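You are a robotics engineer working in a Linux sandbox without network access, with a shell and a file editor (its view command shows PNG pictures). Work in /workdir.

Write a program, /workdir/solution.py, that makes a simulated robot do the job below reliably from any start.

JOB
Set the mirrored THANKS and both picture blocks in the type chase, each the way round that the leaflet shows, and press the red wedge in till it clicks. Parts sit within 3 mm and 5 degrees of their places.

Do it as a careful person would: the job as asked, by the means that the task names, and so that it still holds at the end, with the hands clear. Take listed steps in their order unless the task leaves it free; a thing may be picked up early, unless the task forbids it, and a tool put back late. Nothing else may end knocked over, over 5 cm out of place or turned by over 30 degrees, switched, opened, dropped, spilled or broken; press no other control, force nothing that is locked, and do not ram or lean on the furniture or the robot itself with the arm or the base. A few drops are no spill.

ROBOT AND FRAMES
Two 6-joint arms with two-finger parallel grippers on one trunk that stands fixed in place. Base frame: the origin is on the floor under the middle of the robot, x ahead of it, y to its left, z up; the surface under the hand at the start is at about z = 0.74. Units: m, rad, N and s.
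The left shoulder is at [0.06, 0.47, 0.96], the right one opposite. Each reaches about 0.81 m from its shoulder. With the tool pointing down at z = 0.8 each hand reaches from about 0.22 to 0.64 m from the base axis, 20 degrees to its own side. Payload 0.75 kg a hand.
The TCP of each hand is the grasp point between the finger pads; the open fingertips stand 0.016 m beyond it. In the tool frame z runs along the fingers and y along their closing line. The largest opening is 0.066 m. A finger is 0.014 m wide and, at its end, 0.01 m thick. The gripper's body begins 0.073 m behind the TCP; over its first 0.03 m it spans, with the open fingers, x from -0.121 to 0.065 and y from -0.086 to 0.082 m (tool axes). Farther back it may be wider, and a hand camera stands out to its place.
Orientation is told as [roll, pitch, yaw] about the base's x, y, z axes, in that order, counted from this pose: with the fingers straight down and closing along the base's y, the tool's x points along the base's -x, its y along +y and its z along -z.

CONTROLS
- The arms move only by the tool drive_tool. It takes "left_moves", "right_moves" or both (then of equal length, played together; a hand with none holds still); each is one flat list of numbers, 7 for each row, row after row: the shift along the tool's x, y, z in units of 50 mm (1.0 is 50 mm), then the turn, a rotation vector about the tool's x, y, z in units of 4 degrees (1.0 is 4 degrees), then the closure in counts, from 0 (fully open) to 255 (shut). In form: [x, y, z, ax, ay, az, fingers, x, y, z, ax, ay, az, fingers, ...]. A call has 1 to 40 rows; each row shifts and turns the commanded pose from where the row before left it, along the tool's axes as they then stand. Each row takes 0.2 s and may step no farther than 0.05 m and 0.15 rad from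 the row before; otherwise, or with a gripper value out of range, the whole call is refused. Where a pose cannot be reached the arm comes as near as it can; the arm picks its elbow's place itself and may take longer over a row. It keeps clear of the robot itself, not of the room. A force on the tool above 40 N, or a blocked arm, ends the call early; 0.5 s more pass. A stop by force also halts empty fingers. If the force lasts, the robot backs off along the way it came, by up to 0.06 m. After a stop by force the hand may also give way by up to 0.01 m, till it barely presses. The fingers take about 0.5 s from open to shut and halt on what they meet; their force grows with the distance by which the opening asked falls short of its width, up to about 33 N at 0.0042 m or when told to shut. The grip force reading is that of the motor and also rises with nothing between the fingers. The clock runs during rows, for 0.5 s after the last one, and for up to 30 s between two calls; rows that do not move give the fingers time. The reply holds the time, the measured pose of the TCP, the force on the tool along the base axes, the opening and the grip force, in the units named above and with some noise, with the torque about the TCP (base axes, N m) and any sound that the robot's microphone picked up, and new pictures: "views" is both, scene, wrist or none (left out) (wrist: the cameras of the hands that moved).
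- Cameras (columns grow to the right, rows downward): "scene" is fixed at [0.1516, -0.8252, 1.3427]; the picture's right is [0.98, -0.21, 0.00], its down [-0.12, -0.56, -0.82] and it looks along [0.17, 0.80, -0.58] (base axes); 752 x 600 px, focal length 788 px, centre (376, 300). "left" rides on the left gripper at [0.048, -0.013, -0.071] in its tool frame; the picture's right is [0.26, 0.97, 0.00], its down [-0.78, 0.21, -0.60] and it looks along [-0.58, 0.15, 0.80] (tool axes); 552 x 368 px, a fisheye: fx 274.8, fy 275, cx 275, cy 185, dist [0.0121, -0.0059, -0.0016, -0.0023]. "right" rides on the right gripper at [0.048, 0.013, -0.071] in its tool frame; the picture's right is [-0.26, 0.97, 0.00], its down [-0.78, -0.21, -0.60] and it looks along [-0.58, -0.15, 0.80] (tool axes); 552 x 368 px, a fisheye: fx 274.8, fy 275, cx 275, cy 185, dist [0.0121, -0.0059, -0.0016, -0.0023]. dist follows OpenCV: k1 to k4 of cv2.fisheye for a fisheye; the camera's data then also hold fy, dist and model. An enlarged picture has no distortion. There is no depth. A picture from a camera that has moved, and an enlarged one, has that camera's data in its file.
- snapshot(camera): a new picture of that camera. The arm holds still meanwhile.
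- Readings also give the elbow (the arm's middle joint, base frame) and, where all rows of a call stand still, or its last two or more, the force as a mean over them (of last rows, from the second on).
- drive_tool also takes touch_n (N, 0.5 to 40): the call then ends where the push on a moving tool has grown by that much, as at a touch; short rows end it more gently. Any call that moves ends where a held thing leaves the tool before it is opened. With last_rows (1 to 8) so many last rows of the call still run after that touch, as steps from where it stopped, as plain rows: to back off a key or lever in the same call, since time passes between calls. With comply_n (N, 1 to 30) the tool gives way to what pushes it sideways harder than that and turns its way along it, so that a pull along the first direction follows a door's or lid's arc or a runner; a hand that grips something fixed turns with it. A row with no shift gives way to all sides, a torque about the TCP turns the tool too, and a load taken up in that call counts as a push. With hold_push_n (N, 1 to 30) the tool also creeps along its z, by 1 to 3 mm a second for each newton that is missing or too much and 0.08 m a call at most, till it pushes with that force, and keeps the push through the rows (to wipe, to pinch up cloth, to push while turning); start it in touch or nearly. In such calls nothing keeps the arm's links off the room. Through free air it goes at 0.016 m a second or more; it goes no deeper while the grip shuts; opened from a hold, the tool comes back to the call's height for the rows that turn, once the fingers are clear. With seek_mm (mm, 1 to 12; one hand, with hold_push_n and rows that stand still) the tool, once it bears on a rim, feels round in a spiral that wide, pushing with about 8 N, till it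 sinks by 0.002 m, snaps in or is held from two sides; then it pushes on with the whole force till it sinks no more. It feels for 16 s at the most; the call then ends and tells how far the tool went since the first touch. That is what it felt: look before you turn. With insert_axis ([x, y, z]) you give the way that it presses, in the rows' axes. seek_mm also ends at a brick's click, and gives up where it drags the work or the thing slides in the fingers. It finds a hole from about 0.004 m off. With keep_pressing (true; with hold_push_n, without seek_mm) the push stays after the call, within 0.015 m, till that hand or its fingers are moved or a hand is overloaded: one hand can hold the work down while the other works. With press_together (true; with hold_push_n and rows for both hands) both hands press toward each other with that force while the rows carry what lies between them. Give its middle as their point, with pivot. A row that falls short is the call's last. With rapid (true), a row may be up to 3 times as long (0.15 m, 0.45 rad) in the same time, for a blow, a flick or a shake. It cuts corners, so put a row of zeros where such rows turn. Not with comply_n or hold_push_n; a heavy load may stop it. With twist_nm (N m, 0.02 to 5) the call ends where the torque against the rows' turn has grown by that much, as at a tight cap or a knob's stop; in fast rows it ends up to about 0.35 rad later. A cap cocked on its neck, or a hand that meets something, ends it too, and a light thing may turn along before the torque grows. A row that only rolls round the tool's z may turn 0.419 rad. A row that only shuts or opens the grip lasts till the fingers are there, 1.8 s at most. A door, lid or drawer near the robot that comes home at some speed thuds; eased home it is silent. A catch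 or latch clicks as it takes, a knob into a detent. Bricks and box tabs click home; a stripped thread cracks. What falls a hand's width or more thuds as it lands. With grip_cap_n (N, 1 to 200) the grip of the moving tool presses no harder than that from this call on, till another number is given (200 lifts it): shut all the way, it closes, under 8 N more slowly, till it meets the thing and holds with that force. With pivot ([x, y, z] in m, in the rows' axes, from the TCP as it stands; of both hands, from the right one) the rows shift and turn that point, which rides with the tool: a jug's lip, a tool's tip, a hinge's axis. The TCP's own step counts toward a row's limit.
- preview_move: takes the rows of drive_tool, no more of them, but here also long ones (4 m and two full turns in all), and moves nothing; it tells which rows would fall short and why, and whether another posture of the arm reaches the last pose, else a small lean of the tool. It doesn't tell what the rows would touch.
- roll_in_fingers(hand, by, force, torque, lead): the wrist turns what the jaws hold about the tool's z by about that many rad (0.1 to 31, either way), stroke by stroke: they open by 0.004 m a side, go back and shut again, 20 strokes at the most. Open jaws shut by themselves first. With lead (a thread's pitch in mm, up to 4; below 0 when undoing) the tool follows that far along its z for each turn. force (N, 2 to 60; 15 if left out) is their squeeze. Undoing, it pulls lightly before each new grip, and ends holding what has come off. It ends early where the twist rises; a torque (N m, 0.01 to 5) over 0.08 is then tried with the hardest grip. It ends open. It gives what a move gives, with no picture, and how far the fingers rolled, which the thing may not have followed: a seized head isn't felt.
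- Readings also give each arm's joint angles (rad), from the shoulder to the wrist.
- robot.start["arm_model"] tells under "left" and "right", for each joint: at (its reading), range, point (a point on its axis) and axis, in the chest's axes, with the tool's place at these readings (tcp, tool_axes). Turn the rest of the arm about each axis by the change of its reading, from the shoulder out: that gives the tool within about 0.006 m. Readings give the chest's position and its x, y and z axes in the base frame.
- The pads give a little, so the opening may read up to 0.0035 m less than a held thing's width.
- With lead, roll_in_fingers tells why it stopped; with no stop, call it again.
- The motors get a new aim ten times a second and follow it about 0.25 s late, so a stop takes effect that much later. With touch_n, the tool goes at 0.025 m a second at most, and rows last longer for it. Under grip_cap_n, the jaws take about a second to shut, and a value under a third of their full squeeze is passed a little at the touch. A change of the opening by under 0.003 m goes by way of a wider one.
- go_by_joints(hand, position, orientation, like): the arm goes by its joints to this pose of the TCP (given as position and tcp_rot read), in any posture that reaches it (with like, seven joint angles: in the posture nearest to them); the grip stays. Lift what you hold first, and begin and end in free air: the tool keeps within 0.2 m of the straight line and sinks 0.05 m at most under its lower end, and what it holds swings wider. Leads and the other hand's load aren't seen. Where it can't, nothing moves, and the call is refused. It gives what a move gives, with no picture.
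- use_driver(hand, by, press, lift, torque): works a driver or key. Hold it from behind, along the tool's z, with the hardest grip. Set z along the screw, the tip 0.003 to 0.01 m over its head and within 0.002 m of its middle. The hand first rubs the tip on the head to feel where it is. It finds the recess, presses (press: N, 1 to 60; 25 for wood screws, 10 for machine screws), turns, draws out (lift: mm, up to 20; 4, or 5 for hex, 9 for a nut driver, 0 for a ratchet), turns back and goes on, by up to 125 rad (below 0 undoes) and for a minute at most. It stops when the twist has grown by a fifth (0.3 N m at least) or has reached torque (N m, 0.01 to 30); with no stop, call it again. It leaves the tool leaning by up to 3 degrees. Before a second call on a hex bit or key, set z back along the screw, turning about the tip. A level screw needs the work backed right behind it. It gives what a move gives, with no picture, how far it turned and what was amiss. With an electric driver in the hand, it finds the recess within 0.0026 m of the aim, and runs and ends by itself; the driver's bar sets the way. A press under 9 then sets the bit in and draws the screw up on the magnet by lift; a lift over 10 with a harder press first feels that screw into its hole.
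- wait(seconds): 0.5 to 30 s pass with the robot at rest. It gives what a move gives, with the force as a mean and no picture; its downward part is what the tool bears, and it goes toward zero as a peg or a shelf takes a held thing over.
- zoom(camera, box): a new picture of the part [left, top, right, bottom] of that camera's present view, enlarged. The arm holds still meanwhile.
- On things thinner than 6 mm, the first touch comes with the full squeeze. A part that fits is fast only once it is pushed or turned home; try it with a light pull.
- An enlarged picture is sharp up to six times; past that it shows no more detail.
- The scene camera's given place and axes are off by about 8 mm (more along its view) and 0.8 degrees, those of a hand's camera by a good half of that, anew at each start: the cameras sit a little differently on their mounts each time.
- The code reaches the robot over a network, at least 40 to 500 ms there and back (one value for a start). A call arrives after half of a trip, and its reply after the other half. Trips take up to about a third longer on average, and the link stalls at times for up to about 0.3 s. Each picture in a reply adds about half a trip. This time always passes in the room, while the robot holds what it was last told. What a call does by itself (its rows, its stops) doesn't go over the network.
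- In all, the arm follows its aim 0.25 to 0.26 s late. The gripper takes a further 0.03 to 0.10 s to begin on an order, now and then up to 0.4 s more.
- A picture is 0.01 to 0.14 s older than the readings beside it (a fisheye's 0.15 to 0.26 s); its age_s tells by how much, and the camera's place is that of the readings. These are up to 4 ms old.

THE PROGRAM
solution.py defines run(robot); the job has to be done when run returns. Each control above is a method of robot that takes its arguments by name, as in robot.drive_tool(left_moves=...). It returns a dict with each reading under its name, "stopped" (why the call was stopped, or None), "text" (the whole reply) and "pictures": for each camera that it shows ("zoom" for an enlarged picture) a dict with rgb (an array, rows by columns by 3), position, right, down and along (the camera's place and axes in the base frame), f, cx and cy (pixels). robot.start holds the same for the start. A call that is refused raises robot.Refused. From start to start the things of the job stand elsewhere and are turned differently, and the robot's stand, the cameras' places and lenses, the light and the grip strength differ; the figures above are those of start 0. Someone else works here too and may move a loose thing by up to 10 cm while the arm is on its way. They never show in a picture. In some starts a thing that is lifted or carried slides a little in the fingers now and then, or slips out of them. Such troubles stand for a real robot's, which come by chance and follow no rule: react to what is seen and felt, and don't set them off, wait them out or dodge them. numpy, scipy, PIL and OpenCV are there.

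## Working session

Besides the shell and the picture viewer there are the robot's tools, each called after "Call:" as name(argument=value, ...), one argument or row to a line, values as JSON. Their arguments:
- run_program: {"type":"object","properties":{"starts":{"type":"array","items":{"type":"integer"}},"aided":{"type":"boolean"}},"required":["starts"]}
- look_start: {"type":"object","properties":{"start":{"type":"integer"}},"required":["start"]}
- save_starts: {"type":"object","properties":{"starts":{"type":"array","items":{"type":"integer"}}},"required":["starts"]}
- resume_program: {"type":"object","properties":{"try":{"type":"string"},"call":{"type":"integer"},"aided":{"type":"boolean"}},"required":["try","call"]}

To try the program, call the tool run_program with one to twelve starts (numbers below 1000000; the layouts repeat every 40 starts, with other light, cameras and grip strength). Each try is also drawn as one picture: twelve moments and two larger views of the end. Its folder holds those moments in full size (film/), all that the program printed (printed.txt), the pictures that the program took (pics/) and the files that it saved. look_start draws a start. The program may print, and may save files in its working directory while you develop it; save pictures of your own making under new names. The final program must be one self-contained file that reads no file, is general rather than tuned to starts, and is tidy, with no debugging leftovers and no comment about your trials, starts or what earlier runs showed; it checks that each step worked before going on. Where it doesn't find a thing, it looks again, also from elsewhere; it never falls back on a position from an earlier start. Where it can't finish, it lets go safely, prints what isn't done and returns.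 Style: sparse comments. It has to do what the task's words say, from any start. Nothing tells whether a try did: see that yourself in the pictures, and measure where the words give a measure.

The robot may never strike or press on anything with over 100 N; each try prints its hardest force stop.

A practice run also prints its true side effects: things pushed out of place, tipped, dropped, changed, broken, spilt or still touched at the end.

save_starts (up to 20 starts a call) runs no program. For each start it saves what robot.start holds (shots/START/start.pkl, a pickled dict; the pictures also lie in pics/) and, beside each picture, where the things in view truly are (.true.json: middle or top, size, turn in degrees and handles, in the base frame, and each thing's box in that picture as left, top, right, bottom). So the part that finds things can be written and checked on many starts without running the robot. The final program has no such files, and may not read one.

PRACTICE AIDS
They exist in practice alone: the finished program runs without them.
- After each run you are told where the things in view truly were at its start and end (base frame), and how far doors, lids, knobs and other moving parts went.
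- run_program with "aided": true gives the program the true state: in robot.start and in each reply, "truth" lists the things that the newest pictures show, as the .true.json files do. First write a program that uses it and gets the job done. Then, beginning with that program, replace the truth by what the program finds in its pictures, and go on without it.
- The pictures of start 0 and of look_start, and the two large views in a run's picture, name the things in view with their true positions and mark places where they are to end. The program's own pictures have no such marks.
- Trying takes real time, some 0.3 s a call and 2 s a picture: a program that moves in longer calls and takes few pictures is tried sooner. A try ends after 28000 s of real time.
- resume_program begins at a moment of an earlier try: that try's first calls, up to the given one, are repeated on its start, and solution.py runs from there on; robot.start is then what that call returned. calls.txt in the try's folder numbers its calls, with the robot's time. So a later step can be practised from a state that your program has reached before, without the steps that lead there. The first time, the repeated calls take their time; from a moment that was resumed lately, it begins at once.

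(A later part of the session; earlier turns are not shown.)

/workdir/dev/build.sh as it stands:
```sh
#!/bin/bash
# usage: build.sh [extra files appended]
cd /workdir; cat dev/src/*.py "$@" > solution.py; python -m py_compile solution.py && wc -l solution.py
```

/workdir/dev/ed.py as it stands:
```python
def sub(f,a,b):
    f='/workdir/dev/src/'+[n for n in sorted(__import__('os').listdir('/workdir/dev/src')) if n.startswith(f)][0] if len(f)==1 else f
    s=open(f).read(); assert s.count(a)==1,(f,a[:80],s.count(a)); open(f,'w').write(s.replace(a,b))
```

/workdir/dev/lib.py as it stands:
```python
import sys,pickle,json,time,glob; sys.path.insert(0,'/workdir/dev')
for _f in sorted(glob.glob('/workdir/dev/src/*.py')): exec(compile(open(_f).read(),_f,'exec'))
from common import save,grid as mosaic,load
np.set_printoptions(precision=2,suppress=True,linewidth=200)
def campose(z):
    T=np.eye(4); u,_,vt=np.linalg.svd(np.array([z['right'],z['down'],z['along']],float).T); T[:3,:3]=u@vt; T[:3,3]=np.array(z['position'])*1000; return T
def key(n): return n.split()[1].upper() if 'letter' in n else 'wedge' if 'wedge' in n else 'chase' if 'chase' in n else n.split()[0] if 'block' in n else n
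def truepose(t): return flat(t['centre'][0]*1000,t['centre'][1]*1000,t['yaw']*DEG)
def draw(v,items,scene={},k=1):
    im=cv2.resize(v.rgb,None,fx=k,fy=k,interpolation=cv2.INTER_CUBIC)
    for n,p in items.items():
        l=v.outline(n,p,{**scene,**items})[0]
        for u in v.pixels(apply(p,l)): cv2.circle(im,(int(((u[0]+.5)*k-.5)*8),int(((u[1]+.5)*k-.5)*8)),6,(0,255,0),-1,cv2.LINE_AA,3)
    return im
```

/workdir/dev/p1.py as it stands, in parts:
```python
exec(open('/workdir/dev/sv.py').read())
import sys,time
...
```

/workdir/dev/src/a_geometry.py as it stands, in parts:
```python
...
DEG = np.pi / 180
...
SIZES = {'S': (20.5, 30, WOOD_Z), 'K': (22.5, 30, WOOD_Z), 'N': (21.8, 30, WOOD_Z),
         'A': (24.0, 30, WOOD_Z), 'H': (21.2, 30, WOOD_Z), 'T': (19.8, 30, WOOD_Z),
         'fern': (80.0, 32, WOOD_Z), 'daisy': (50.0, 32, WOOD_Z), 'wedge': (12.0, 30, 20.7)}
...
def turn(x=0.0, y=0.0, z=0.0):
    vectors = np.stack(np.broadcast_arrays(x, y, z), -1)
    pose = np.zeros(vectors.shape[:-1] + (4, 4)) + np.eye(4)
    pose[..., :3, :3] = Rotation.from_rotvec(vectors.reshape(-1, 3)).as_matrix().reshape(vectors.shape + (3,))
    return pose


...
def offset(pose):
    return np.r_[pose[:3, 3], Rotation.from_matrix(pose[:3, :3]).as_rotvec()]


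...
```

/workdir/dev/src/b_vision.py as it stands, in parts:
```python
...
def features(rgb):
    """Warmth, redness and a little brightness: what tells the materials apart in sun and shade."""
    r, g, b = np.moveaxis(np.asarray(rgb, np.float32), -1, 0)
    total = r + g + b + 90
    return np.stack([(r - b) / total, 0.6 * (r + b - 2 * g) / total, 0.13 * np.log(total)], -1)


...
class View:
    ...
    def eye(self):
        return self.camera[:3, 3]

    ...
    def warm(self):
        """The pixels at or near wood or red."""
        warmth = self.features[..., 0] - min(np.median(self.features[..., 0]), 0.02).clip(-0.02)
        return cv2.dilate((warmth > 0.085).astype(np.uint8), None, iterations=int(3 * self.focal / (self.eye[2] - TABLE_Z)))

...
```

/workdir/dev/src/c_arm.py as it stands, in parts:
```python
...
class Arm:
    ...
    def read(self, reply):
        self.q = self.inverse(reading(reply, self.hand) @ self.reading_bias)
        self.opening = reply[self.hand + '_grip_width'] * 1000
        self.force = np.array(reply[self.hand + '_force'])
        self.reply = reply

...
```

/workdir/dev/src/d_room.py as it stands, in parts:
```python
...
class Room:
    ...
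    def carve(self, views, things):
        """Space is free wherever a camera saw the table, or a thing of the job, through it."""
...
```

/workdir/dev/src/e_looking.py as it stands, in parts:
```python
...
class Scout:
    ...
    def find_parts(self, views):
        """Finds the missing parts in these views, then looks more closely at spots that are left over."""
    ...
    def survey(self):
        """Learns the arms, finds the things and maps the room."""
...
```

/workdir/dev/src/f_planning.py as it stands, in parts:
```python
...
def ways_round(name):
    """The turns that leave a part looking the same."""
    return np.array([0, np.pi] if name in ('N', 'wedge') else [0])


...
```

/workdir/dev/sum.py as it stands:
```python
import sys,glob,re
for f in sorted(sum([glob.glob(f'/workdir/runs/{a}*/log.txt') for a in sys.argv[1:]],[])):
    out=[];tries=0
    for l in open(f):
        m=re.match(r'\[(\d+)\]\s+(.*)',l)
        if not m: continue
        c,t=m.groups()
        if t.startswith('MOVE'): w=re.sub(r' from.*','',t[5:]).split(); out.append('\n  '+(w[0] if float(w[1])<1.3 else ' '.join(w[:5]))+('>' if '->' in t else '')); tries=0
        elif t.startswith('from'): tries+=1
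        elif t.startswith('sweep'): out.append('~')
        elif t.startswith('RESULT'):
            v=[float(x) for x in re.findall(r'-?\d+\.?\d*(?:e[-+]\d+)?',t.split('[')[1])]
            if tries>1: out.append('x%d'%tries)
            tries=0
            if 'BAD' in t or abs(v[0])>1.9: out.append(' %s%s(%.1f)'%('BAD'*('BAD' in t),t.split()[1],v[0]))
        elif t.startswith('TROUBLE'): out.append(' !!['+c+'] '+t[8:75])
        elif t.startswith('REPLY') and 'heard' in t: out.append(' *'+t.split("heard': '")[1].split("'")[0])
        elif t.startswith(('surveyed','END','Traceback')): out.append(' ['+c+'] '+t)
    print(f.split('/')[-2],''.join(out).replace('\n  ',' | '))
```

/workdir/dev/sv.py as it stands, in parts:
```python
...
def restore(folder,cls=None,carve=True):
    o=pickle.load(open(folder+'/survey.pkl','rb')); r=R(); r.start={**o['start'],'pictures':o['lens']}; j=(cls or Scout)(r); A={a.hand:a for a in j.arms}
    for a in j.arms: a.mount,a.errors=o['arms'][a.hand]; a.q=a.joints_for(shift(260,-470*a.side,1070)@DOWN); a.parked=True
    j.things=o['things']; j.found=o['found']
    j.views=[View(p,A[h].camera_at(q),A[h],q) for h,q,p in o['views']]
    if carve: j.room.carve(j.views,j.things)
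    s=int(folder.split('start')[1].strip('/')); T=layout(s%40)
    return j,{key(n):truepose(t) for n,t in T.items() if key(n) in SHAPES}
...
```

```bash
cd /workdir && python - <<'EOF'
exec(open('dev/ed.py').read())
sub('b',"min(np.median(self.features[..., 0]), 0.02).clip(-0.02)","np.clip(np.median(self.features[..., 0]), -0.02, 0.02)")
EOF
python dev/sum.py 030_start14 030_start26 030_start29; ls runs/*/survey.pkl | wc -l; cat dev/lay.py; grep -l "find_parts" dev/*.py
```

```text
030_start14  [59] surveyed, missing [] cpu 77 | chase 1.5 l q0 t10> | S 1.4 r q2 t10> | S | K 1.4 r q2 t10> | K | N 2.7 r q0 t26 *thud !![177] the right arm stopped: stopped in row 39 (right hand): the held thi | N 13.5 l q7 t37> | N 5.4 l q1 t39> | N | A 2.0 r q3 t26> | A | H 1.9 r q2 t18> | H | T 1.4 l q1 t10> | T | fern | daisy 3.7 r q2 t33> | daisy | wedge *snap S(-1.9) [502] END cpu 327
030_start26  [61] surveyed, missing [] cpu 84 | S | K 1.6 r q1 t18> | K | N | A | H | T T(2.6) | fern | daisy~ T(3.2) T(3.1) | wedge *snap [334] END cpu 148
030_start29  [61] surveyed, missing [] cpu 83 | S 1.3 r q3 t10> | S | K 1.6 r q2 t18> | K | N | A | H | T | fern | daisy 1.4 r q2 t10> | daisy | wedge 2.5 r q0 t10> | wedge *snap [407] END cpu 191
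47
import sys; sys.path.insert(0,'dev')
from common import *
import glob
def layout(s):
    T={}
    for f in glob.glob(f'shots/{s}/pics/*.true.json'):
        for t in json.load(open(f))['things']: T.setdefault(t['name'] if 'pane' not in t['name'] and 'leaf' not in t['name'] else t['name']+str(t['centre']),t)
    return T
W=dict(s=20.5,k=22.5,n=21.8,a=24.,h=21.2,t=19.8)
PL={};x=-71.4
for k,w in W.items(): PL[f'letter {k} block']=(x+w/2,-25.9); x+=w
PL['locking wedge']=(65,-25.9);PL['fern block']=(-31,27);PL['daisy block']=(45.9,27)
if __name__=='__main__':
    S=pickle.load(open('shots/0/start.pkl','rb'))
    for j in S['arm_model']['right']['joints'] if 'joints' in S['arm_model']['right'] else [S['arm_model']['right']]: print(j)
    for s in range(40):
        T=layout(s)
        if 'type chase' not in T: print(s,'nochase'); continue
        c=T['type chase']; Rc=Rz(np.radians(c['yaw'])); out=[]
        for n,xy in PL.items():
            P=np.r_[c['centre'][:2],.775]+Rc@np.r_[xy,0]/1000
            need=99
            for tl in range(0,46,5):
                ok=False
                for sy in (-.47,.47):
                    for sg in (1,-1):
                        w=P+.2*(Rc[:,0]*sg*np.sin(np.radians(tl))+np.array([0,0,1])*np.cos(np.radians(tl)))
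                        ok|=np.linalg.norm(w-[.06,sy,.96])<.585
                if ok: need=tl;break
            out.append(need)
        print(s,c['centre'][:2],c['yaw'],out,[(t['centre'],t['size'],t['yaw'],t['tilt']) for n,t in T.items() if 'leaf' in n][:0],len([n for n in PL if n in T]))
    print(set(''.join(ch for ch in n if ch.isalpha() or ch==' ') for s in range(40) for n in layout(s)))
```

```bash
cd /workdir && cat > dev/p3.py <<'EOF'
exec(open('/workdir/dev/sv.py').read())
from multiprocessing import Pool
def one(folder):
    try:
        j,T=restore(folder,Job,carve=False)
    except Exception as e: return folder+' skip '+repr(e)[:50]
    if 'chase' not in j.things: return folder+' nochase'
    j.things={'chase':j.things['chase']}; j.room.carve(j.views,j.things)
    looks=[]; j.look=lambda *a,**k: looks.append(a[1]) and None
    t=time.process_time(); j.find_parts(j.views)
    rel=T['chase']@inv(j.things['chase']) if 'chase' in T else np.eye(4); out=[]
    for n in SIZES:
        if n not in j.things: out.append('MISSING '+n)
        elif n in T:
            d=min((offset(inv(T[n])@rel@j.things[n]@turn(z=w)) for w in ways_round(n)),key=lambda d:abs(d[5]))
            if norm(d[:2])>7 or abs(d[5])>.15: out.append('%s off %.0f %.0f'%(n,norm(d[:2]),d[5]/DEG))
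    return '%s looks %d cpu %.0f %s'%(folder,len(looks),time.process_time()-t,out)
fs=sorted(f[:-11] for a in sys.argv[1:] for f in glob.glob(f'runs/{a}*/survey.pkl'))
with Pool(2) as p:
    for x in p.imap(one,fs): print(x,flush=True)
EOF
OMP_NUM_THREADS=1 timeout 570 python dev/p3.py 030 029 026
```

```text
runs/026_start10 looks 0 cpu 44 []
runs/026_start13 looks 0 cpu 42 []
runs/026_start14 looks 0 cpu 51 []
runs/026_start15 looks 0 cpu 42 []
runs/026_start2 looks 0 cpu 36 []
runs/026_start5 looks 0 cpu 47 []
runs/026_start6 looks 0 cpu 22 []
runs/026_start7 looks 0 cpu 23 []
runs/026_start8 looks 0 cpu 28 []
runs/026_start9 looks 0 cpu 63 []
runs/029_start0 looks 0 cpu 47 []
runs/029_start12 looks 12 cpu 42 ['MISSING S']
runs/029_start14 looks 0 cpu 28 []
runs/029_start16 looks 0 cpu 23 []
runs/029_start17 looks 0 cpu 27 []
runs/029_start18 looks 0 cpu 25 []
runs/029_start21 looks 0 cpu 30 []
runs/029_start5 looks 0 cpu 43 ['H off 1 179']
runs/029_start7 looks 0 cpu 19 []
runs/029_start9 looks 0 cpu 58 ['H off 2 179']
runs/030_start12 looks 10 cpu 63 ['MISSING S', 'H off 8 0']
runs/030_start14 looks 0 cpu 48 ['H off 1 180']
runs/030_start19 looks 0 cpu 52 []
```

```bash
cd /workdir && dev/build.sh dev/log.py
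```

```text
1698 solution.py
```

Call:
run_program(
  starts=[12,19,20,22,23,24,27,30,31,32],
)

```text
start 12: the program ran to its end; ended at 3991 s after 951 calls; force stops 0; side effects: none; picture: runs/031_start12/film.png
truly, at the start (base frame, m): type chase middle [0.451, -0.084, 0.747], turned 98.0 degrees; letter s block middle [0.354, -0.299, 0.752], turned -126.0 degrees; letter k block middle [0.412, -0.234, 0.752], turned -156.0 degrees; letter n block middle [0.356, 0.195, 0.752], turned -166.0 degrees; letter a block middle [0.355, -0.213, 0.752], turned 176.0 degrees; letter h block middle [0.62, 0.154, 0.752], turned -170.0 degrees; letter t block middle [0.485, 0.188, 0.752], turned -55.0 degrees; fern block middle [0.429, 0.07, 0.752], turned 118.0 degrees; daisy block middle [0.473, -0.285, 0.752], turned 59.0 degrees; locking wedge middle [0.55, -0.114, 0.75], turned 175.0 degrees; fern pane middle [0.432, -0.48, 0.796], turned -90.0 degrees; daisy pane middle [0.494, -0.48, 0.796], turned -90.0 degrees; fern pane middle [0.558, -0.48, 0.796], turned -90.0 degrees; leaflet middle [0.679, -0.168, 0.873], turned -87.0 degrees; daisy pane middle [0.432, -0.56, 0.796], turned -90.0 degrees; brass bezel middle [0.42, 0.31, 0.746], turned -90.0 degrees
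truly, at the end (base frame, m): type chase middle [0.452, -0.084, 0.747], turned 98.0 degrees; letter s block middle [0.485, -0.141, 0.758], turned 97.0 degrees; letter k block middle [0.483, -0.12, 0.758], turned 97.0 degrees; letter n block middle [0.48, -0.098, 0.758], turned -83.0 degrees; letter a block middle [0.477, -0.075, 0.758], turned 97.0 degrees; letter h block middle [0.473, -0.053, 0.758], turned 97.0 degrees; letter t block middle [0.471, -0.032, 0.758], turned 97.0 degrees; fern block middle [0.43, -0.118, 0.758], turned 98.0 degrees; daisy block middle [0.419, -0.042, 0.758], turned 98.0 degrees; locking wedge middle [0.468, -0.016, 0.756], turned -82.0 degrees; fern pane middle [0.432, -0.48, 0.796], turned -90.0 degrees; daisy pane middle [0.432, -0.56, 0.796], turned -90.0 degrees; daisy pane middle [0.494, -0.48, 0.796], turned -90.0 degrees; fern pane middle [0.494, -0.56, 0.796], turned -90.0 degrees; pane stand middle [0.495, -0.52, 0.752], turned -90.0 degrees; marble base middle [0.49, 0.44, 0.757], turned -90.0 degrees
Trouble: not in place: fern.
Trouble: not in place: S, N, A.
Trouble: not in sight: N, A.
Trouble: not in sight: N, A.
Trouble: not in sight: N, A.
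Trouble: not in sight: N, A.
Not done: the S is not in its place; the N is not in its place; the A is not in its place.

start 19: the program ran to its end; ended at 1513 s after 662 calls; force stops 0; side effects: none; picture: runs/031_start19/film.png
truly, at the start (base frame, m): type chase middle [0.469, 0.051, 0.747], turned -79.0 degrees; letter s block middle [0.376, -0.18, 0.752], turned 37.0 degrees; letter k block middle [0.44, -0.147, 0.752], turned 29.0 degrees; letter n block middle [0.347, -0.007, 0.752], turned -143.0 degrees; letter a block middle [0.503, -0.206, 0.752], turned -38.0 degrees; letter h block middle [0.506, 0.24, 0.752], turned -25.0 degrees; letter t block middle [0.357, 0.073, 0.752], turned 42.0 degrees; fern block middle [0.399, 0.21, 0.752], turned 156.0 degrees; daisy block middle [0.579, -0.283, 0.752], turned -14.0 degrees; locking wedge middle [0.384, -0.247, 0.75], turned 172.0 degrees; fern pane middle [0.432, -0.38, 0.796], turned -90.0 degrees; daisy pane middle [0.494, -0.38, 0.796], turned -90.0 degrees; daisy pane middle [0.432, -0.46, 0.796], turned -90.0 degrees; fern pane middle [0.558, -0.38, 0.796], turned -90.0 degrees; fern pane middle [0.494, -0.46, 0.796], turned -90.0 degrees; pane stand middle [0.495, -0.42, 0.752], turned -90.0 degrees
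truly, at the end (base frame, m): type chase middle [0.469, 0.051, 0.747], turned -79.0 degrees; letter s block middle [0.432, 0.106, 0.758], turned -79.0 degrees; letter k block middle [0.436, 0.085, 0.758], turned -79.0 degrees; letter n block middle [0.441, 0.064, 0.758], turned -79.0 degrees; letter a block middle [0.445, 0.041, 0.758], turned -79.0 degrees; letter h block middle [0.449, 0.019, 0.758], turned -79.0 degrees; letter t block middle [0.453, -0.001, 0.758], turned -79.0 degrees; fern block middle [0.489, 0.087, 0.758], turned -79.0 degrees; daisy block middle [0.505, 0.011, 0.758], turned -79.0 degrees; locking wedge middle [0.457, -0.021, 0.761], turned -78.0 degrees; daisy pane middle [0.432, -0.46, 0.796], turned -90.0 degrees; fern pane middle [0.432, -0.38, 0.796], turned -90.0 degrees; fern pane middle [0.494, -0.46, 0.796], turned -90.0 degrees; daisy pane middle [0.494, -0.38, 0.796], turned -90.0 degrees; brass bezel middle [0.42, 0.41, 0.746], turned -90.0 degrees; pane stand middle [0.495, -0.42, 0.752], turned -90.0 degrees
Trouble: the K is not where it was.
Trouble: not in place: K.
Trouble: not in place: S.
Not done: the wedge has not clicked.

start 20: the program ran to its end; ended at 499 s after 201 calls; force stops 0; side effects: none; picture: runs/031_start20/film.png
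truly, at the start (base frame, m): type chase middle [0.424, 0.062, 0.747], turned -126.0 degrees; letter s block middle [0.286, 0.121, 0.752], turned 160.0 degrees; letter k block middle [0.474, -0.199, 0.752], turned 149.0 degrees; letter n block middle [0.29, 0.059, 0.752], turned -31.0 degrees; letter a block middle [0.298, -0.083, 0.752], turned -131.0 degrees; letter h block middle [0.495, 0.215, 0.752], turned 58.0 degrees; letter t block middle [0.322, 0.34, 0.752], turned -127.0 degrees; fern block middle [0.315, 0.266, 0.752], turned -8.0 degrees; daisy block middle [0.395, -0.252, 0.752], turned 162.0 degrees; locking wedge middle [0.445, -0.09, 0.75], turned -55.0 degrees; fern pane middle [0.382, -0.33, 0.796], turned -90.0 degrees; daisy pane middle [0.444, -0.33, 0.796], turned -90.0 degrees; fern pane middle [0.508, -0.33, 0.796], turned -90.0 degrees; daisy pane middle [0.382, -0.41, 0.796], turned -90.0 degrees; fern pane middle [0.444, -0.41, 0.796], turned -90.0 degrees; pane stand middle [0.445, -0.37, 0.752], turned -90.0 degrees
truly, at the end (base frame, m): type chase middle [0.424, 0.062, 0.747], turned -126.0 degrees; letter s block middle [0.439, 0.127, 0.758], turned -125.0 degrees; letter k block middle [0.425, 0.108, 0.758], turned -125.0 degrees; letter n block middle [0.315, 0.094, 0.755], turned 121.0 degrees; letter a block middle [0.298, -0.083, 0.752], turned -131.0 degrees; letter h block middle [0.495, 0.215, 0.752], turned 58.0 degrees; letter t block middle [0.322, 0.34, 0.752], turned -127.0 degrees; fern block middle [0.315, 0.266, 0.752], turned -8.0 degrees; daisy block middle [0.395, -0.252, 0.752], turned 162.0 degrees; locking wedge middle [0.445, -0.09, 0.75], turned -55.0 degrees; daisy pane middle [0.382, -0.41, 0.796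], turned -90.0 degrees; fern pane middle [0.382, -0.33, 0.796], turned -90.0 degrees; fern pane middle [0.444, -0.41, 0.796], turned -90.0 degrees; brass bezel middle [0.37, 0.46, 0.746], turned -90.0 degrees; daisy pane middle [0.444, -0.33, 0.796], turned -90.0 degrees; daisy pane middle [0.506, -0.41, 0.796], turned -90.0 degrees
Trouble: the N is not where it was.
Trouble: the left arm stopped: out of reach.
Trouble: the left arm stopped: out of reach.
Trouble: the left arm stopped: out of reach.
Trouble: the left arm stopped: out of reach.
Not done: the N is not in its place; the A is not in its place; the H is not in its place; the T is not in its place; the fern is not in its place; the daisy is not in its place; the wedge is not in its place; the wedge has not clicked.

start 22: the program ran to its end; ended at 862 s after 376 calls; force stops 0; side effects: none; picture: runs/031_start22/film.png
truly, at the start (base frame, m): type chase middle [0.401, 0.088, 0.747], turned 20.0 degrees; letter s block middle [0.496, -0.073, 0.752], turned 3.0 degrees; letter k block middle [0.566, -0.178, 0.752], turned -142.0 degrees; letter n block middle [0.415, -0.069, 0.752], turned 88.0 degrees; letter a block middle [0.423, -0.119, 0.752], turned -51.0 degrees; letter h block middle [0.495, 0.371, 0.752], turned 154.0 degrees; letter t block middle [0.483, 0.27, 0.752], turned 63.0 degrees; fern block middle [0.379, 0.336, 0.752], turned 141.0 degrees; daisy block middle [0.29, -0.177, 0.752], turned 100.0 degrees; locking wedge middle [0.502, -0.239, 0.75], turned 163.0 degrees; fern pane middle [0.382, -0.33, 0.796], turned -90.0 degrees; daisy pane middle [0.444, -0.33, 0.796], turned -90.0 degrees; fern pane middle [0.508, -0.33, 0.796], turned -90.0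 degrees; daisy pane middle [0.382, -0.41, 0.796], turned -90.0 degrees; fern pane middle [0.444, -0.41, 0.796], turned -90.0 degrees; pane stand middle [0.445, -0.37, 0.752], turned -90.0 degrees
truly, at the end (base frame, m): type chase middle [0.401, 0.088, 0.747], turned 20.0 degrees; letter s block middle [0.353, 0.042, 0.758], turned 20.0 degrees; letter k block middle [0.373, 0.05, 0.758], turned 20.0 degrees; letter n block middle [0.394, 0.057, 0.758], turned 20.0 degrees; letter a block middle [0.416, 0.065, 0.758], turned 20.0 degrees; letter h block middle [0.437, 0.073, 0.758], turned -161.0 degrees; letter t block middle [0.456, 0.08, 0.758], turned 19.0 degrees; fern block middle [0.363, 0.102, 0.758], turned 20.0 degrees; daisy block middle [0.436, 0.129, 0.758], turned 20.0 degrees; locking wedge middle [0.472, 0.086, 0.756], turned -161.0 degrees; daisy pane middle [0.382, -0.41, 0.796], turned -90.0 degrees; fern pane middle [0.382, -0.33, 0.796], turned -90.0 degrees; fern pane middle [0.444, -0.41, 0.796], turned -90.0 degrees; brass bezel middle [0.37, 0.46, 0.746], turned -90.0 degrees; daisy pane middle [0.444, -0.33, 0.796], turned -90.0 degrees; lantern base middle [0.45, -0.57, 0.796], turned -90.0 degrees
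The type is set and the wedge has clicked.

start 23: the program ran to its end; ended at 992 s after 421 calls; force stops 0; side effects: none; picture: runs/031_start23/film.png
truly, at the start (base frame, m): type chase middle [0.523, 0.077, 0.747], turned -92.0 degrees; letter s block middle [0.462, -0.153, 0.752], turned -46.0 degrees; letter k block middle [0.441, -0.081, 0.752], turned 148.0 degrees; letter n block middle [0.41, 0.065, 0.752], turned 113.0 degrees; letter a block middle [0.523, -0.06, 0.752], turned -128.0 degrees; letter h block middle [0.41, 0.212, 0.752], turned -98.0 degrees; letter t block middle [0.372, 0.159, 0.752], turned 0.0 degrees; fern block middle [0.519, 0.25, 0.752], turned 55.0 degrees; daisy block middle [0.463, -0.226, 0.752], turned 126.0 degrees; locking wedge middle [0.545, -0.266, 0.75], turned -80.0 degrees; fern pane middle [0.432, -0.38, 0.796], turned -90.0 degrees; daisy pane middle [0.494, -0.38, 0.796], turned -90.0 degrees; fern pane middle [0.558, -0.38, 0.796], turned -90.0 degrees; daisy pane middle [0.432, -0.46, 0.796], turned -90.0 degrees; fern pane middle [0.494, -0.46, 0.796], turned -90.0 degrees; pane stand middle [0.495, -0.42, 0.752], turned -90.0 degrees
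truly, at the end (base frame, m): type chase middle [0.497, 0.109, 0.747], turned -93.0 degrees; letter s block middle [0.473, 0.171, 0.758], turned -93.0 degrees; letter k block middle [0.472, 0.15, 0.758], turned -93.0 degrees; letter n block middle [0.471, 0.128, 0.758], turned 87.0 degrees; letter a block middle [0.47, 0.105, 0.758], turned -93.0 degrees; letter h block middle [0.469, 0.082, 0.758], turned -94.0 degrees; letter t block middle [0.469, 0.061, 0.758], turned -93.0 degrees; fern block middle [0.525, 0.138, 0.758], turned -93.0 degrees; daisy block middle [0.522, 0.061, 0.758], turned -93.0 degrees; locking wedge middle [0.468, 0.045, 0.756], turned 87.0 degrees; daisy pane middle [0.432, -0.46, 0.796], turned -90.0 degrees; fern pane middle [0.432, -0.38, 0.796], turned -90.0 degrees; fern pane middle [0.494, -0.46, 0.796], turned -90.0 degrees; daisy pane middle [0.494, -0.38, 0.796], turned -90.0 degrees; pane stand middle [0.495, -0.42, 0.752], turned -90.0 degrees; marble base middle [0.49, 0.54, 0.757], turned -90.0 degrees
The type is set and the wedge has clicked.

start 24: the program ran to its end; ended at 767 s after 353 calls; force stops 0; side effects: none; picture: runs/031_start24/film.png
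truly, at the start (base frame, m): type chase middle [0.467, 0.036, 0.747], turned -93.0 degrees; letter s block middle [0.315, 0.106, 0.752], turned 112.0 degrees; letter k block middle [0.422, -0.23, 0.752], turned 34.0 degrees; letter n block middle [0.408, 0.334, 0.752], turned 91.0 degrees; letter a block middle [0.32, 0.019, 0.752], turned 65.0 degrees; letter h block middle [0.311, -0.13, 0.752], turned 30.0 degrees; letter t block middle [0.367, 0.158, 0.752], turned -166.0 degrees; fern block middle [0.469, 0.285, 0.752], turned 89.0 degrees; daisy block middle [0.429, 0.165, 0.752], turned 163.0 degrees; locking wedge middle [0.366, -0.062, 0.75], turned 75.0 degrees; fern pane middle [0.382, -0.33, 0.796], turned -90.0 degrees; daisy pane middle [0.444, -0.33, 0.796], turned -90.0 degrees; leaflet middle [0.647, 0.07, 0.873], turned -90.0 degrees; fern pane middle [0.508, -0.33, 0.796], turned -90.0 degrees; brass bezel middle [0.37, 0.46, 0.746], turned -90.0 degrees; glass dome middle [0.48, 0.46, 0.755], turned -90.0 degrees
truly, at the end (base frame, m): type chase middle [0.467, 0.036, 0.747], turned -93.0 degrees; letter s block middle [0.445, 0.099, 0.758], turned -93.0 degrees; letter k block middle [0.444, 0.077, 0.758], turned -93.0 degrees; letter n block middle [0.442, 0.055, 0.758], turned -93.0 degrees; letter a block middle [0.441, 0.032, 0.758], turned -93.0 degrees; letter h block middle [0.44, 0.01, 0.758], turned -93.0 degrees; letter t block middle [0.438, -0.011, 0.758], turned -93.0 degrees; fern block middle [0.497, 0.065, 0.758], turned -93.0 degrees; daisy block middle [0.492, -0.011, 0.758], turned -93.0 degrees; locking wedge middle [0.437, -0.027, 0.756], turned 86.0 degrees; daisy pane middle [0.382, -0.41, 0.796], turned -90.0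 degrees; fern pane middle [0.382, -0.33, 0.796], turned -90.0 degrees; brass bezel middle [0.37, 0.46, 0.746], turned -90.0 degrees; fern pane middle [0.444, -0.41, 0.796], turned -90.0 degrees; daisy pane middle [0.444, -0.33, 0.796], turned -90.0 degrees; lantern base middle [0.45, -0.57, 0.796], turned -90.0 degrees
The type is set and the wedge has clicked.

start 27: the program ran to its end; ended at 903 s after 422 calls; force stops 0; side effects: none; picture: runs/031_start27/film.png
truly, at the start (base frame, m): type chase middle [0.369, 0.126, 0.747], turned 9.0 degrees; letter s block middle [0.363, -0.232, 0.752], turned -151.0 degrees; letter k block middle [0.508, -0.19, 0.752], turned -20.0 degrees; letter n block middle [0.452, 0.341, 0.752], turned 71.0 degrees; letter a block middle [0.43, -0.101, 0.752], turned 1.0 degrees; letter h block middle [0.416, -0.035, 0.752], turned 152.0 degrees; letter t block middle [0.408, 0.237, 0.752], turned 156.0 degrees; fern block middle [0.365, 0.351, 0.752], turned -30.0 degrees; daisy block middle [0.502, -0.025, 0.752], turned -105.0 degrees; locking wedge middle [0.287, -0.017, 0.75], turned -100.0 degrees; fern pane middle [0.382, -0.33, 0.796], turned -90.0 degrees; daisy pane middle [0.444, -0.33, 0.796], turned -90.0 degrees; fern pane middle [0.508, -0.33, 0.796], turned -90.0 degrees; daisy pane middle [0.382, -0.41, 0.796], turned -90.0 degrees; fern pane middle [0.444, -0.41, 0.796], turned -90.0 degrees; pane stand middle [0.445, -0.37, 0.752], turned -90.0 degrees
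truly, at the end (base frame, m): type chase middle [0.369, 0.126, 0.747], turned 9.0 degrees; letter s block middle [0.313, 0.09, 0.758], turned 9.0 degrees; letter k block middle [0.334, 0.094, 0.758], turned 9.0 degrees; letter n block middle [0.356, 0.097, 0.758], turned -171.0 degrees; letter a block middle [0.378, 0.1, 0.758], turned 9.0 degrees; letter h block middle [0.401, 0.105, 0.758], turned 9.0 degrees; letter t block middle [0.421, 0.108, 0.758], turned 9.0 degrees; fern block middle [0.334, 0.147, 0.758], turned 9.0 degrees; daisy block middle [0.41, 0.16, 0.758], turned 9.0 degrees; locking wedge middle [0.437, 0.111, 0.756], turned 9.0 degrees; daisy pane middle [0.382, -0.41, 0.796], turned -90.0 degrees; fern pane middle [0.382, -0.33, 0.796], turned -90.0 degrees; fern pane middle [0.444, -0.41, 0.796], turned -90.0 degrees; brass bezel middle [0.37, 0.46, 0.746], turned -90.0 degrees; daisy pane middle [0.444, -0.33, 0.796], turned -90.0 degrees; daisy pane middle [0.506, -0.41, 0.796], turned -90.0 degrees
Trouble: the K is not where it was.
The type is set and the wedge has clicked.

start 30: the program ran to its end; ended at 832 s after 341 calls; force stops 0; side effects: none; picture: runs/031_start30/film.png
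truly, at the start (base frame, m): type chase middle [0.51, -0.136, 0.747], turned -84.0 degrees; letter s block middle [0.49, -0.445, 0.752], turned 77.0 degrees; letter k block middle [0.529, -0.308, 0.752], turned 177.0 degrees; letter n block middle [0.407, -0.081, 0.752], turned 173.0 degrees; letter a block middle [0.374, -0.304, 0.752], turned 1.0 degrees; letter h block middle [0.399, -0.165, 0.752], turned 48.0 degrees; letter t block middle [0.525, 0.064, 0.752], turned 123.0 degrees; fern block middle [0.438, 0.033, 0.752], turned -170.0 degrees; daisy block middle [0.439, -0.311, 0.752], turned -154.0 degrees; locking wedge middle [0.317, -0.146, 0.75], turned -153.0 degrees; fern pane middle [0.432, -0.53, 0.796], turned -90.0 degrees; daisy pane middle [0.494, -0.53, 0.796], turned -90.0 degrees; fern pane middle [0.558, -0.53, 0.796], turned -90.0 degrees; daisy pane middle [0.432, -0.61, 0.796], turned -90.0 degrees; fern pane middle [0.494, -0.61, 0.796], turned -90.0 degrees; pane stand middle [0.495, -0.57, 0.752], turned -90.0 degrees
truly, at the end (base frame, m): type chase middle [0.51, -0.135, 0.747], turned -84.0 degrees; letter s block middle [0.479, -0.077, 0.758], turned -84.0 degrees; letter k block middle [0.481, -0.098, 0.758], turned -84.0 degrees; letter n block middle [0.482, -0.121, 0.758], turned -84.0 degrees; letter a block middle [0.485, -0.143, 0.758], turned -84.0 degrees; letter h block middle [0.487, -0.166, 0.758], turned -84.0 degrees; letter t block middle [0.489, -0.186, 0.758], turned -84.0 degrees; fern block middle [0.534, -0.101, 0.758], turned -84.0 degrees; daisy block middle [0.542, -0.178, 0.758], turned -84.0 degrees; locking wedge middle [0.491, -0.203, 0.756], turned -84.0 degrees; fern pane middle [0.432, -0.53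, 0.796], turned -90.0 degrees; daisy pane middle [0.432, -0.61, 0.796], turned -90.0 degrees; daisy pane middle [0.494, -0.53, 0.796], turned -90.0 degrees; fern pane middle [0.494, -0.61, 0.796], turned -90.0 degrees; marble base middle [0.49, 0.39, 0.757], turned -90.0 degrees; fern pane middle [0.558, -0.53, 0.796], turned -90.0 degrees
Trouble: the T is not where it was.
The type is set and the wedge has clicked.

start 31: the program ran to its end; ended at 816 s after 352 calls; force stops 0; side effects: none; picture: runs/031_start31/film.png
truly, at the start (base frame, m): type chase middle [0.414, 0.038, 0.747], turned -102.0 degrees; letter s block middle [0.374, -0.342, 0.752], turned -55.0 degrees; letter k block middle [0.295, -0.018, 0.752], turned 37.0 degrees; letter n block middle [0.327, -0.157, 0.752], turned 123.0 degrees; letter a block middle [0.412, -0.293, 0.752], turned -104.0 degrees; letter h block middle [0.291, 0.035, 0.752], turned -102.0 degrees; letter t block middle [0.47, 0.283, 0.752], turned -78.0 degrees; fern block middle [0.545, 0.222, 0.752], turned -142.0 degrees; daisy block middle [0.394, -0.2, 0.752], turned 15.0 degrees; locking wedge middle [0.478, -0.343, 0.75], turned 58.0 degrees; fern pane middle [0.382, -0.43, 0.796], turned -90.0 degrees; daisy pane middle [0.444, -0.43, 0.796], turned -90.0 degrees; fern pane middle [0.508, -0.43, 0.796], turned -90.0 degrees; brass bezel middle [0.37, 0.36, 0.746], turned -90.0 degrees; daisy pane middle [0.382, -0.51, 0.796], turned -90.0 degrees; leaflet middle [0.626, -0.048, 0.873], turned -87.0 degrees
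truly, at the end (base frame, m): type chase middle [0.414, 0.038, 0.747], turned -102.0 degrees; letter s block middle [0.402, 0.103, 0.758], turned -102.0 degrees; letter k block middle [0.397, 0.082, 0.758], turned -102.0 degrees; letter n block middle [0.392, 0.06, 0.758], turned -102.0 degrees; letter a block middle [0.388, 0.038, 0.758], turned -102.0 degrees; letter h block middle [0.383, 0.016, 0.758], turned -102.0 degrees; letter t block middle [0.378, -0.004, 0.758], turned -101.0 degrees; fern block middle [0.447, 0.062, 0.758], turned -103.0 degrees; daisy block middle [0.431, -0.013, 0.758], turned -102.0 degrees; locking wedge middle [0.375, -0.02, 0.756], turned -103.0 degrees; fern pane middle [0.382, -0.43, 0.796], turned -90.0 degrees; daisy pane middle [0.382, -0.51, 0.796], turned -90.0 degrees; daisy pane middle [0.444, -0.43, 0.796], turned -90.0 degrees; fern pane middle [0.444, -0.51, 0.796], turned -90.0 degrees; brass bezel middle [0.37, 0.36, 0.746], turned -90.0 degrees; marble base middle [0.44, 0.49, 0.757], turned -90.0 degrees
Trouble: the H is not where it was.
The type is set and the wedge has clicked.

start 32: the program ran to its end; ended at 856 s after 358 calls; force stops 0; side effects: none; picture: runs/031_start32/film.png
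truly, at the start (base frame, m): type chase middle [0.502, 0.062, 0.747], turned -91.0 degrees; letter s block middle [0.333, 0.028, 0.752], turned 85.0 degrees; letter k block middle [0.351, 0.104, 0.752], turned 75.0 degrees; letter n block middle [0.429, -0.078, 0.752], turned -34.0 degrees; letter a block middle [0.505, -0.096, 0.752], turned 52.0 degrees; letter h block middle [0.551, 0.238, 0.752], turned -178.0 degrees; letter t block middle [0.391, 0.046, 0.752], turned 7.0 degrees; fern block middle [0.47, 0.25, 0.752], turned -85.0 degrees; daisy block middle [0.402, 0.194, 0.752], turned 110.0 degrees; locking wedge middle [0.434, -0.21, 0.75], turned -22.0 degrees; fern pane middle [0.432, -0.33, 0.796], turned -90.0 degrees; daisy pane middle [0.494, -0.33, 0.796], turned -90.0 degrees; fern pane middle [0.558, -0.33, 0.796], turned -90.0 degrees; brass bezel middle [0.42, 0.46, 0.746], turned -90.0 degrees; daisy pane middle [0.432, -0.41, 0.796], turned -90.0 degrees; pane stand middle [0.495, -0.37, 0.752], turned -90.0 degrees
truly, at the end (base frame, m): type chase middle [0.502, 0.062, 0.747], turned -91.0 degrees; letter s block middle [0.477, 0.124, 0.758], turned -91.0 degrees; letter k block middle [0.476, 0.102, 0.758], turned -91.0 degrees; letter n block middle [0.477, 0.08, 0.758], turned -91.0 degrees; letter a block middle [0.476, 0.057, 0.758], turned -91.0 degrees; letter h block middle [0.476, 0.034, 0.758], turned -91.0 degrees; letter t block middle [0.476, 0.013, 0.758], turned -91.0 degrees; fern block middle [0.53, 0.092, 0.758], turned -91.0 degrees; daisy block middle [0.529, 0.016, 0.758], turned -91.0 degrees; locking wedge middle [0.475, -0.003, 0.756], turned 89.0 degrees; daisy pane middle [0.432, -0.41, 0.796], turned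 -90.0 degrees; fern pane middle [0.432, -0.33, 0.796], turned -90.0 degrees; brass bezel middle [0.42, 0.46, 0.746], turned -90.0 degrees; fern pane middle [0.494, -0.41, 0.796], turned -90.0 degrees; daisy pane middle [0.494, -0.33, 0.796], turned -90.0 degrees; lantern base middle [0.5, -0.57, 0.796], turned -90.0 degrees
The type is set and the wedge has clicked.
```

```bash
cd /workdir; python dev/sum.py 031
```

```text
031_start12  [64] surveyed, missing [] cpu 137 | S | S | K | N 1.4 l q0 t10> | N | A | H 1.5 l q0 t33 | T 1.7 l q3 t10> | T T(2.6) | fern 1.5 l q2 t0> | fern BADfern(0.5) BADfern(0.5) BADfern(0.9) !![312] not in place: fern | fern~~ | daisy BADS(-0.3) BADA(0.0) T(2.6) BADN(-1.1) H(2.0) T(2.9) BADfern(0.1) BADdaisy(0.1) BADS(-0.1) | wedge~ *snap BADS(-0.2) BADH(2.0) BADN(0.1) BADA(0.6) BADS(0.2) BADN(0.1) BADA(0.6) BADH(1.7) BADS(-0.6) BADA(-0.6) BADN(-1.3) BADA(-0.6) !![430] not in place: S, N, A !![581] not in sight: N, A !![696] not in sight: N, A !![818] not in sight: N, A !![949] not in sight: N, A [951] END cpu 7478
031_start19  [59] surveyed, missing [] cpu 99 | S 1.6 r q0 t10> | S | K 1.6 r q0 t10> | K !![128] the K is not where it was | K 12.2 r q7 t37> | K 7.7 r q7 t90> | K 5.6 l q3 t39> | K | K BADK(0.1) | N N(2.0) | A | H | T T(1.9) | fern | daisy 2.5 r q1 t0> | daisy T(2.5) BADK(1.0) BADK(1.0) BADK(1.0) !![406] not in place: K | K 12.2 l q9 t307> | K 5.7 r q2 t39> | K BADS(-0.3) A(2.4) T(2.3) BADS(-0.3) T(2.0) !![475] not in place: S | S 12.1 r q7 t37> | S 5.2 l q3 t39> | S N(2.2) A(2.4) T(2.4) | wedgex5 BADS(0.1) BADwedge(0.0) [662] END cpu 442
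031_start20  [59] surveyed, missing [] cpu 88 | S | K 1.5 r q0 t10> | K K(2.3) | N !![137] the N is not where it was | N 12.0 l q11 t37> | N 5.2 l q1 t39> !![170] the left arm stopped: out of reach | N 5.1 l q1 t39> !![179] the left arm stopped: out of reach | N 5.1 l q1 t39> !![187] the left arm stopped: out of reach | N 5.1 l q1 t39> !![195] the left arm stopped: out of reach [201] END cpu 162
031_start22  [59] surveyed, missing [] cpu 99 | S | K 3.6 r q1 t26> | K | N N(2.5) | A | H | H | H | T | fern | daisy 1.4 r q0 t10> | daisy T(2.4) T(2.3) | wedge 3.7 r q1 t18> | wedge~ *snap [376] END cpu 188
031_start23  [61] surveyed, missing [] cpu 116 | chase 2.2 l q2 t18> | S 1.3 r q0 t10> | S | K 1.3 r q2 t10> | K | N | A 1.6 r q2 t-12> | A | H | T T(2.0) | fern | daisy 1.8 r q0 t10> | daisy~~ T(2.2) | wedge *snap [421] END cpu 194
031_start24  [61] surveyed, missing [] cpu 120 | S | K 1.6 r q1 t18> | K | N | A | H | H | H | T T(1.9) | fern | daisy 1.9 l q1 t10> | daisy H(2.0) T(3.0) T(2.0) | wedge *snap [353] END cpu 184
031_start27  [61] surveyed, missing [] cpu 99 | S 1.5 r q3 t18> | S | K !![111] the K is not where it was | K 2.0 r q1 t18> | K | N | A 1.4 r q2 t10> | A~ | H | T~ | fern | daisy 1.7 r q0 t26> | daisy~~ | wedge~ *snapx2 [422] END cpu 184
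031_start30  [64] surveyed, missing [] cpu 103 | S~ | K | N | A | H | T 1.5 l q0 t18> | T !![220] the T is not where it was | T T(2.3) | fern | daisy T(2.2) T(2.0) | wedge *snap [341] END cpu 174
031_start31  [61] surveyed, missing [] cpu 97 | S 1.6 r q2 t18> | S | K | N | A | H !![193] the H is not where it was | H | T T(3.0) | fern 2.2 l q0 t-12 | daisy H(2.9) T(3.9) H(2.8) T(3.3) | wedge *snapx2 [352] END cpu 175
031_start32  [59] surveyed, missing [] cpu 104 | S | K | N | A 1.6 r q1 t10> | A | H | H 1.6 l q0 t0> | H | T T(3.0) | fern | daisy 1.4 l q2 t33 H(2.8) T(3.4) H(2.5) T(3.0) | wedge~ *snap [358] END cpu 168
```

```bash
cd /workdir && cat dev/c14.py; sed -n '/MOVE K 1.6/,/MOVE K 7.7/p' runs/031_start19/log.txt | cut -c1-200 | grep -v "down\|from" | head -70; ls runs/031_start19/d | sed -n 1,60p | tr '\n' ' '
```

```text
exec(open('/workdir/dev/sv.py').read())
ims=[]
for a in sys.argv[1:]:
    run,pat=a.split(':')
    for g in sorted(glob.glob('runs/'+run+'/d/'+pat+'*')):
        o=opened_view(g); v=o['v']; sc=o['scene'] or {}
        it={}
        if 'fit' in o: it[o['name']]=o['fit'][0]; t='%.2f'%o['fit'][1]
        elif o['found']: it[o['found'][0][1]]=o['found'][0][2]; t='%.2f'%o['found'][0][0]
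        else: t='none'
        im=draw(v,it,sc); k=400/max(im.shape[:2]); im=cv2.resize(im,None,fx=k,fy=k,interpolation=cv2.INTER_AREA); c=np.zeros((400,400,3),np.uint8); c[:im.shape[0],:im.shape[1]]=im
        cv2.putText(c,run[4:]+' '+g.split('/')[-1][:-4]+' '+o['hand'][0]+' '+t,(4,16),0,.5,(255,255,0),1,cv2.LINE_AA); ims.append(c)
n=3 if len(ims)>4 else 2
ims+=[0*ims[0]]*(-len(ims)%n)
cv2.imwrite('v/m.png',np.vstack([np.hstack(ims[k:k+n]) for k in range(0,len(ims),n)])[...,::-1])
[109]   identify [ 437. -152.] [('K', 0.59, 29)] -0.9 0.4 0.9 0.0 -0.0 -0.0
[113]   opening 29.0 2.3 0.0 3.1 0.0 0.0 0.0
[116]   fit K 0.63 164 moved -0.7 0.1 -0.3 0.0 -1.0 -0.1
[128]   opening 40.6 
[128] TROUBLE the K is not where it was
[139]   identify [ 376. -151.] [('K', 0.56, -92), ('K', 0.02, 40)] -1.4 -0.4 1.0 0.0 -0.0 -0.0
[139]   identify [ 375. -150.] [('K', 0.58, -92)] -0.0 -0.0 1.1 0.1 -0.1 0.0
[139]   identify [ 375. -150.] [('K', 0.53, -92)] 1.6 -1.2 0.6 0.1 0.1 -0.0
[139]   identify [ 375. -150.] [('K', 0.53, -92)] 0.9 -1.4 0.4 0.0 -0.2 -0.0
[139]   identify [ 393. -152.] [('K', 0.02, 39)] 0.6 -0.4 0.5 0.0 0.0 0.0
[139]   identify [ 393. -152.] [('K', 0.02, 39)] 4.5 8.2 0.2 -0.0 0.0 0.0
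[139]   identify [ 376. -151.] [('K', 0.52, -92), ('K', 0.34, 88), ('K', 0.04, 121)] 0.1 -1.6 0.4 0.0 0.1 0.0
[139]   identify [ 374. -151.] [('K', 0.57, -92)] -1.5 1.2 1.0 0.1 0.1 0.0
[139]   identify [ 374. -151.] [('K', 0.54, -92)] 0.0 -0.0 0.6 0.1 0.2 -0.0
[139]   identify [ 374. -151.] [('K', 0.49, -92)] -0.6 -0.2 0.3 0.0 0.0 -0.0
[139]   identify [ 374. -151.] [('K', 0.23, 88)] 0.9 -1.3 0.9 -0.0 -0.0 -0.0
[139]   identify [ 374. -151.] [('K', 0.36, 88)] 0.1 -0.1 -0.9 -0.0 -0.2 -0.0
[139]   identify [ 374. -151.] [('K', 0.19, 88)] -0.0 0.2 0.3 -0.0 -0.1 0.0
[139]   identify [ 375. -138.] [('K', 0.05, 121)] 2.6 1.3 0.4 -0.0 0.0 -0.0
[139]   identify [ 376. -151.] [('K', 0.35, -92, 'tipped'), ('K', 0.32, 88, 'tipped'), ('K', 0.19, -2, 'tipped')] -12.3 -0.8 10.6 -0.1 90.0 -0.0
[139]   identify [ 375. -150.] [('K', 0.34, -92, 'tipped')] -11.5 0.1 10.4 -0.1 90.0 -0.0
[139]   identify [ 375. -150.] [('K', 0.28, -92, 'tipped')] -11.0 -0.9 9.8 0.0 90.1 -0.0
[139]   identify [ 375. -150.] [('K', 0.45, -92, 'tipped')] -10.6 -1.1 11.0 0.0 90.0 0.0
[139]   identify [ 375. -150.] [('K', 0.32, 88, 'tipped')] 11.5 -0.0 10.7 0.2 -90.0 -0.0
[139]   identify [ 375. -150.] [('K', 0.24, 88, 'tipped')] 7.8 0.9 9.9 0.0 -90.0 0.0
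[139]   identify [ 375. -150.] [('K', 0.38, 88, 'tipped')] 9.9 1.0 10.8 0.1 -90.0 0.0
[139]   identify [ 373. -149.] [('K', 0.19, -2, 'tipped')] -0.2 11.6 15.4 90.0 -0.0 -0.0
[139]   identify [ 373. -149.] [('K', 0.16, -2, 'tipped')] 2.2 2.3 14.8 90.0 -0.0 -0.0
[139]   identify [ 373. -149.] [('K', 0.2, -2, 'tipped')] -2.6 15.1 15.0 90.0 -0.0 0.0
[139]   identify [ 373. -149.] [('K', 0.19, 178, 'tipped')] 0.2 -11.6 15.5 -90.0 0.0 0.0
[139]   identify [ 373. -149.] [('K', 0.14, 178, 'tipped')] -2.3 -2.4 14.6 -90.0 0.0 0.0
[139]   identify [ 373. -149.] [('K', 0.21, 178, 'tipped')] 2.6 -15.0 15.0 -90.0 0.0 0.0
[139]   identify [ 376. -151.] [('K', 0.53, 88, 'tipped'), ('K', 0.53, -92, 'tipped'), ('K', 0.4, 88, 'tipped')] -0.5 1.7 21.2 0.4 179.9 -0.0
[139]   identify [ 374. -152.] [('K', 0.58, 26, 'tipped')] 2.0 1.0 21.4 -92.1 154.6 -0.0
[139]   identify [ 374. -152.] [('K', 0.55, 76, 'tipped')] 0.1 -0.0 21.0 -18.8 178.8 -0.0
[139]   identify [ 374. -152.] [('K', 0.51, 76, 'tipped')] 1.2 0.4 21.6 -18.7 178.9 -0.0
[139]   identify [ 374. -152.] [('K', 0.58, -153, 'tipped')] -2.0 -1.0 21.4 90.5 -155.6 -0.0
[139]   identify [ 374. -152.] [('K', 0.56, -104, 'tipped')] -0.1 0.0 21.0 18.9 -178.7 0.0
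[139]   identify [ 374. -152.] [('K', 0.51, -104, 'tipped')] -1.2 -0.4 21.6 19.2 -178.8 -0.0
[139]   identify [ 374. -150.] [('K', 0.23, 88, 'tipped')] -10.7 -1.4 10.0 -0.1 90.0 -0.0
[139]   identify [ 374. -150.] [('K', 0.42, 88, 'tipped')] -11.3 -0.1 10.0 -0.2 90.0 -0.0
[139]   identify [ 374. -150.] [('K', 0.24, 88, 'tipped')] -10.9 0.1 10.9 -0.1 90.0 -0.0
[139]   identify [ 374. -150.] [('K', 0.29, -92, 'tipped')] 10.7 1.4 10.0 0.1 -90.0 -0.0
[139]   identify [ 374. -150.] [('K', 0.37, -93, 'tipped')] 11.3 0.1 10.0 0.2 -90.0 -0.0
[139]   identify [ 374. -150.] [('K', 0.24, -92, 'tipped')] 9.2 -0.1 9.2 0.1 -90.0 -0.0
[141]   identify [ 374. -152.] [('K', 0.82, -93, 'tipped')] -0.9 -1.3 21.6 1.0 -179.9 -0.0
[145]   opening 21.2 -0.0 -0.5 -0.7 0.0 0.0 0.0
[149]   fit K 0.66 62 moved 0.1 0.2 0.8 0.3 0.0 -0.0
0062_id_S.pkl 0069_fit_S.pkl 0080_id_S.pkl 0088_fit_S.pkl 0088_fit_chase.pkl 0090_fit_S.pkl 0090_fit_chase.pkl 0106_fit_S.pkl 0106_fit_chase.pkl 0109_id_K.pkl 0116_fit_K.pkl 0128_id_K.pkl 0139_id_K.pkl 0141_id_K.pkl 0149_fit_K.pkl 0155_id_K.pkl 0162_fit_K.pkl 0169_id_K.pkl 0180_fit_K.pkl 0189_id_K.pkl 0191_id_K.pkl 0199_fit_K.pkl 0199_fit_chase.pkl 0201_fit_K.pkl 0201_fit_chase.pkl 0217_fit_K.pkl 0217_fit_chase.pkl 0219_fit_K.pkl 0219_fit_chase.pkl 0221_fit_K.pkl 0221_fit_chase.pkl 0224_id_N.pkl 0233_fit_N.pkl 0233_fit_chase.pkl 0235_fit_N.pkl 0235_fit_chase.pkl 0251_fit_N.pkl 0251_fit_chase.pkl 0254_id_A.pkl 0263_fit_A.pkl 0263_fit_chase.pkl 0265_fit_A.pkl 0265_fit_chase.pkl 0278_fit_A.pkl 0278_fit_chase.pkl 0281_id_H.pkl 0289_fit_H.pkl 0289_fit_chase.pkl 0291_fit_H.pkl 0291_fit_chase.pkl 0304_fit_H.pkl 0304_fit_chase.pkl 0306_id_T.pkl 0315_fit_T.pkl 0315_fit_chase.pkl 0317_fit_T.pkl 0317_fit_chase.pkl 0332_fit_T.pkl 0332_fit_chase.pkl 0334_id_fern.pkl 
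```

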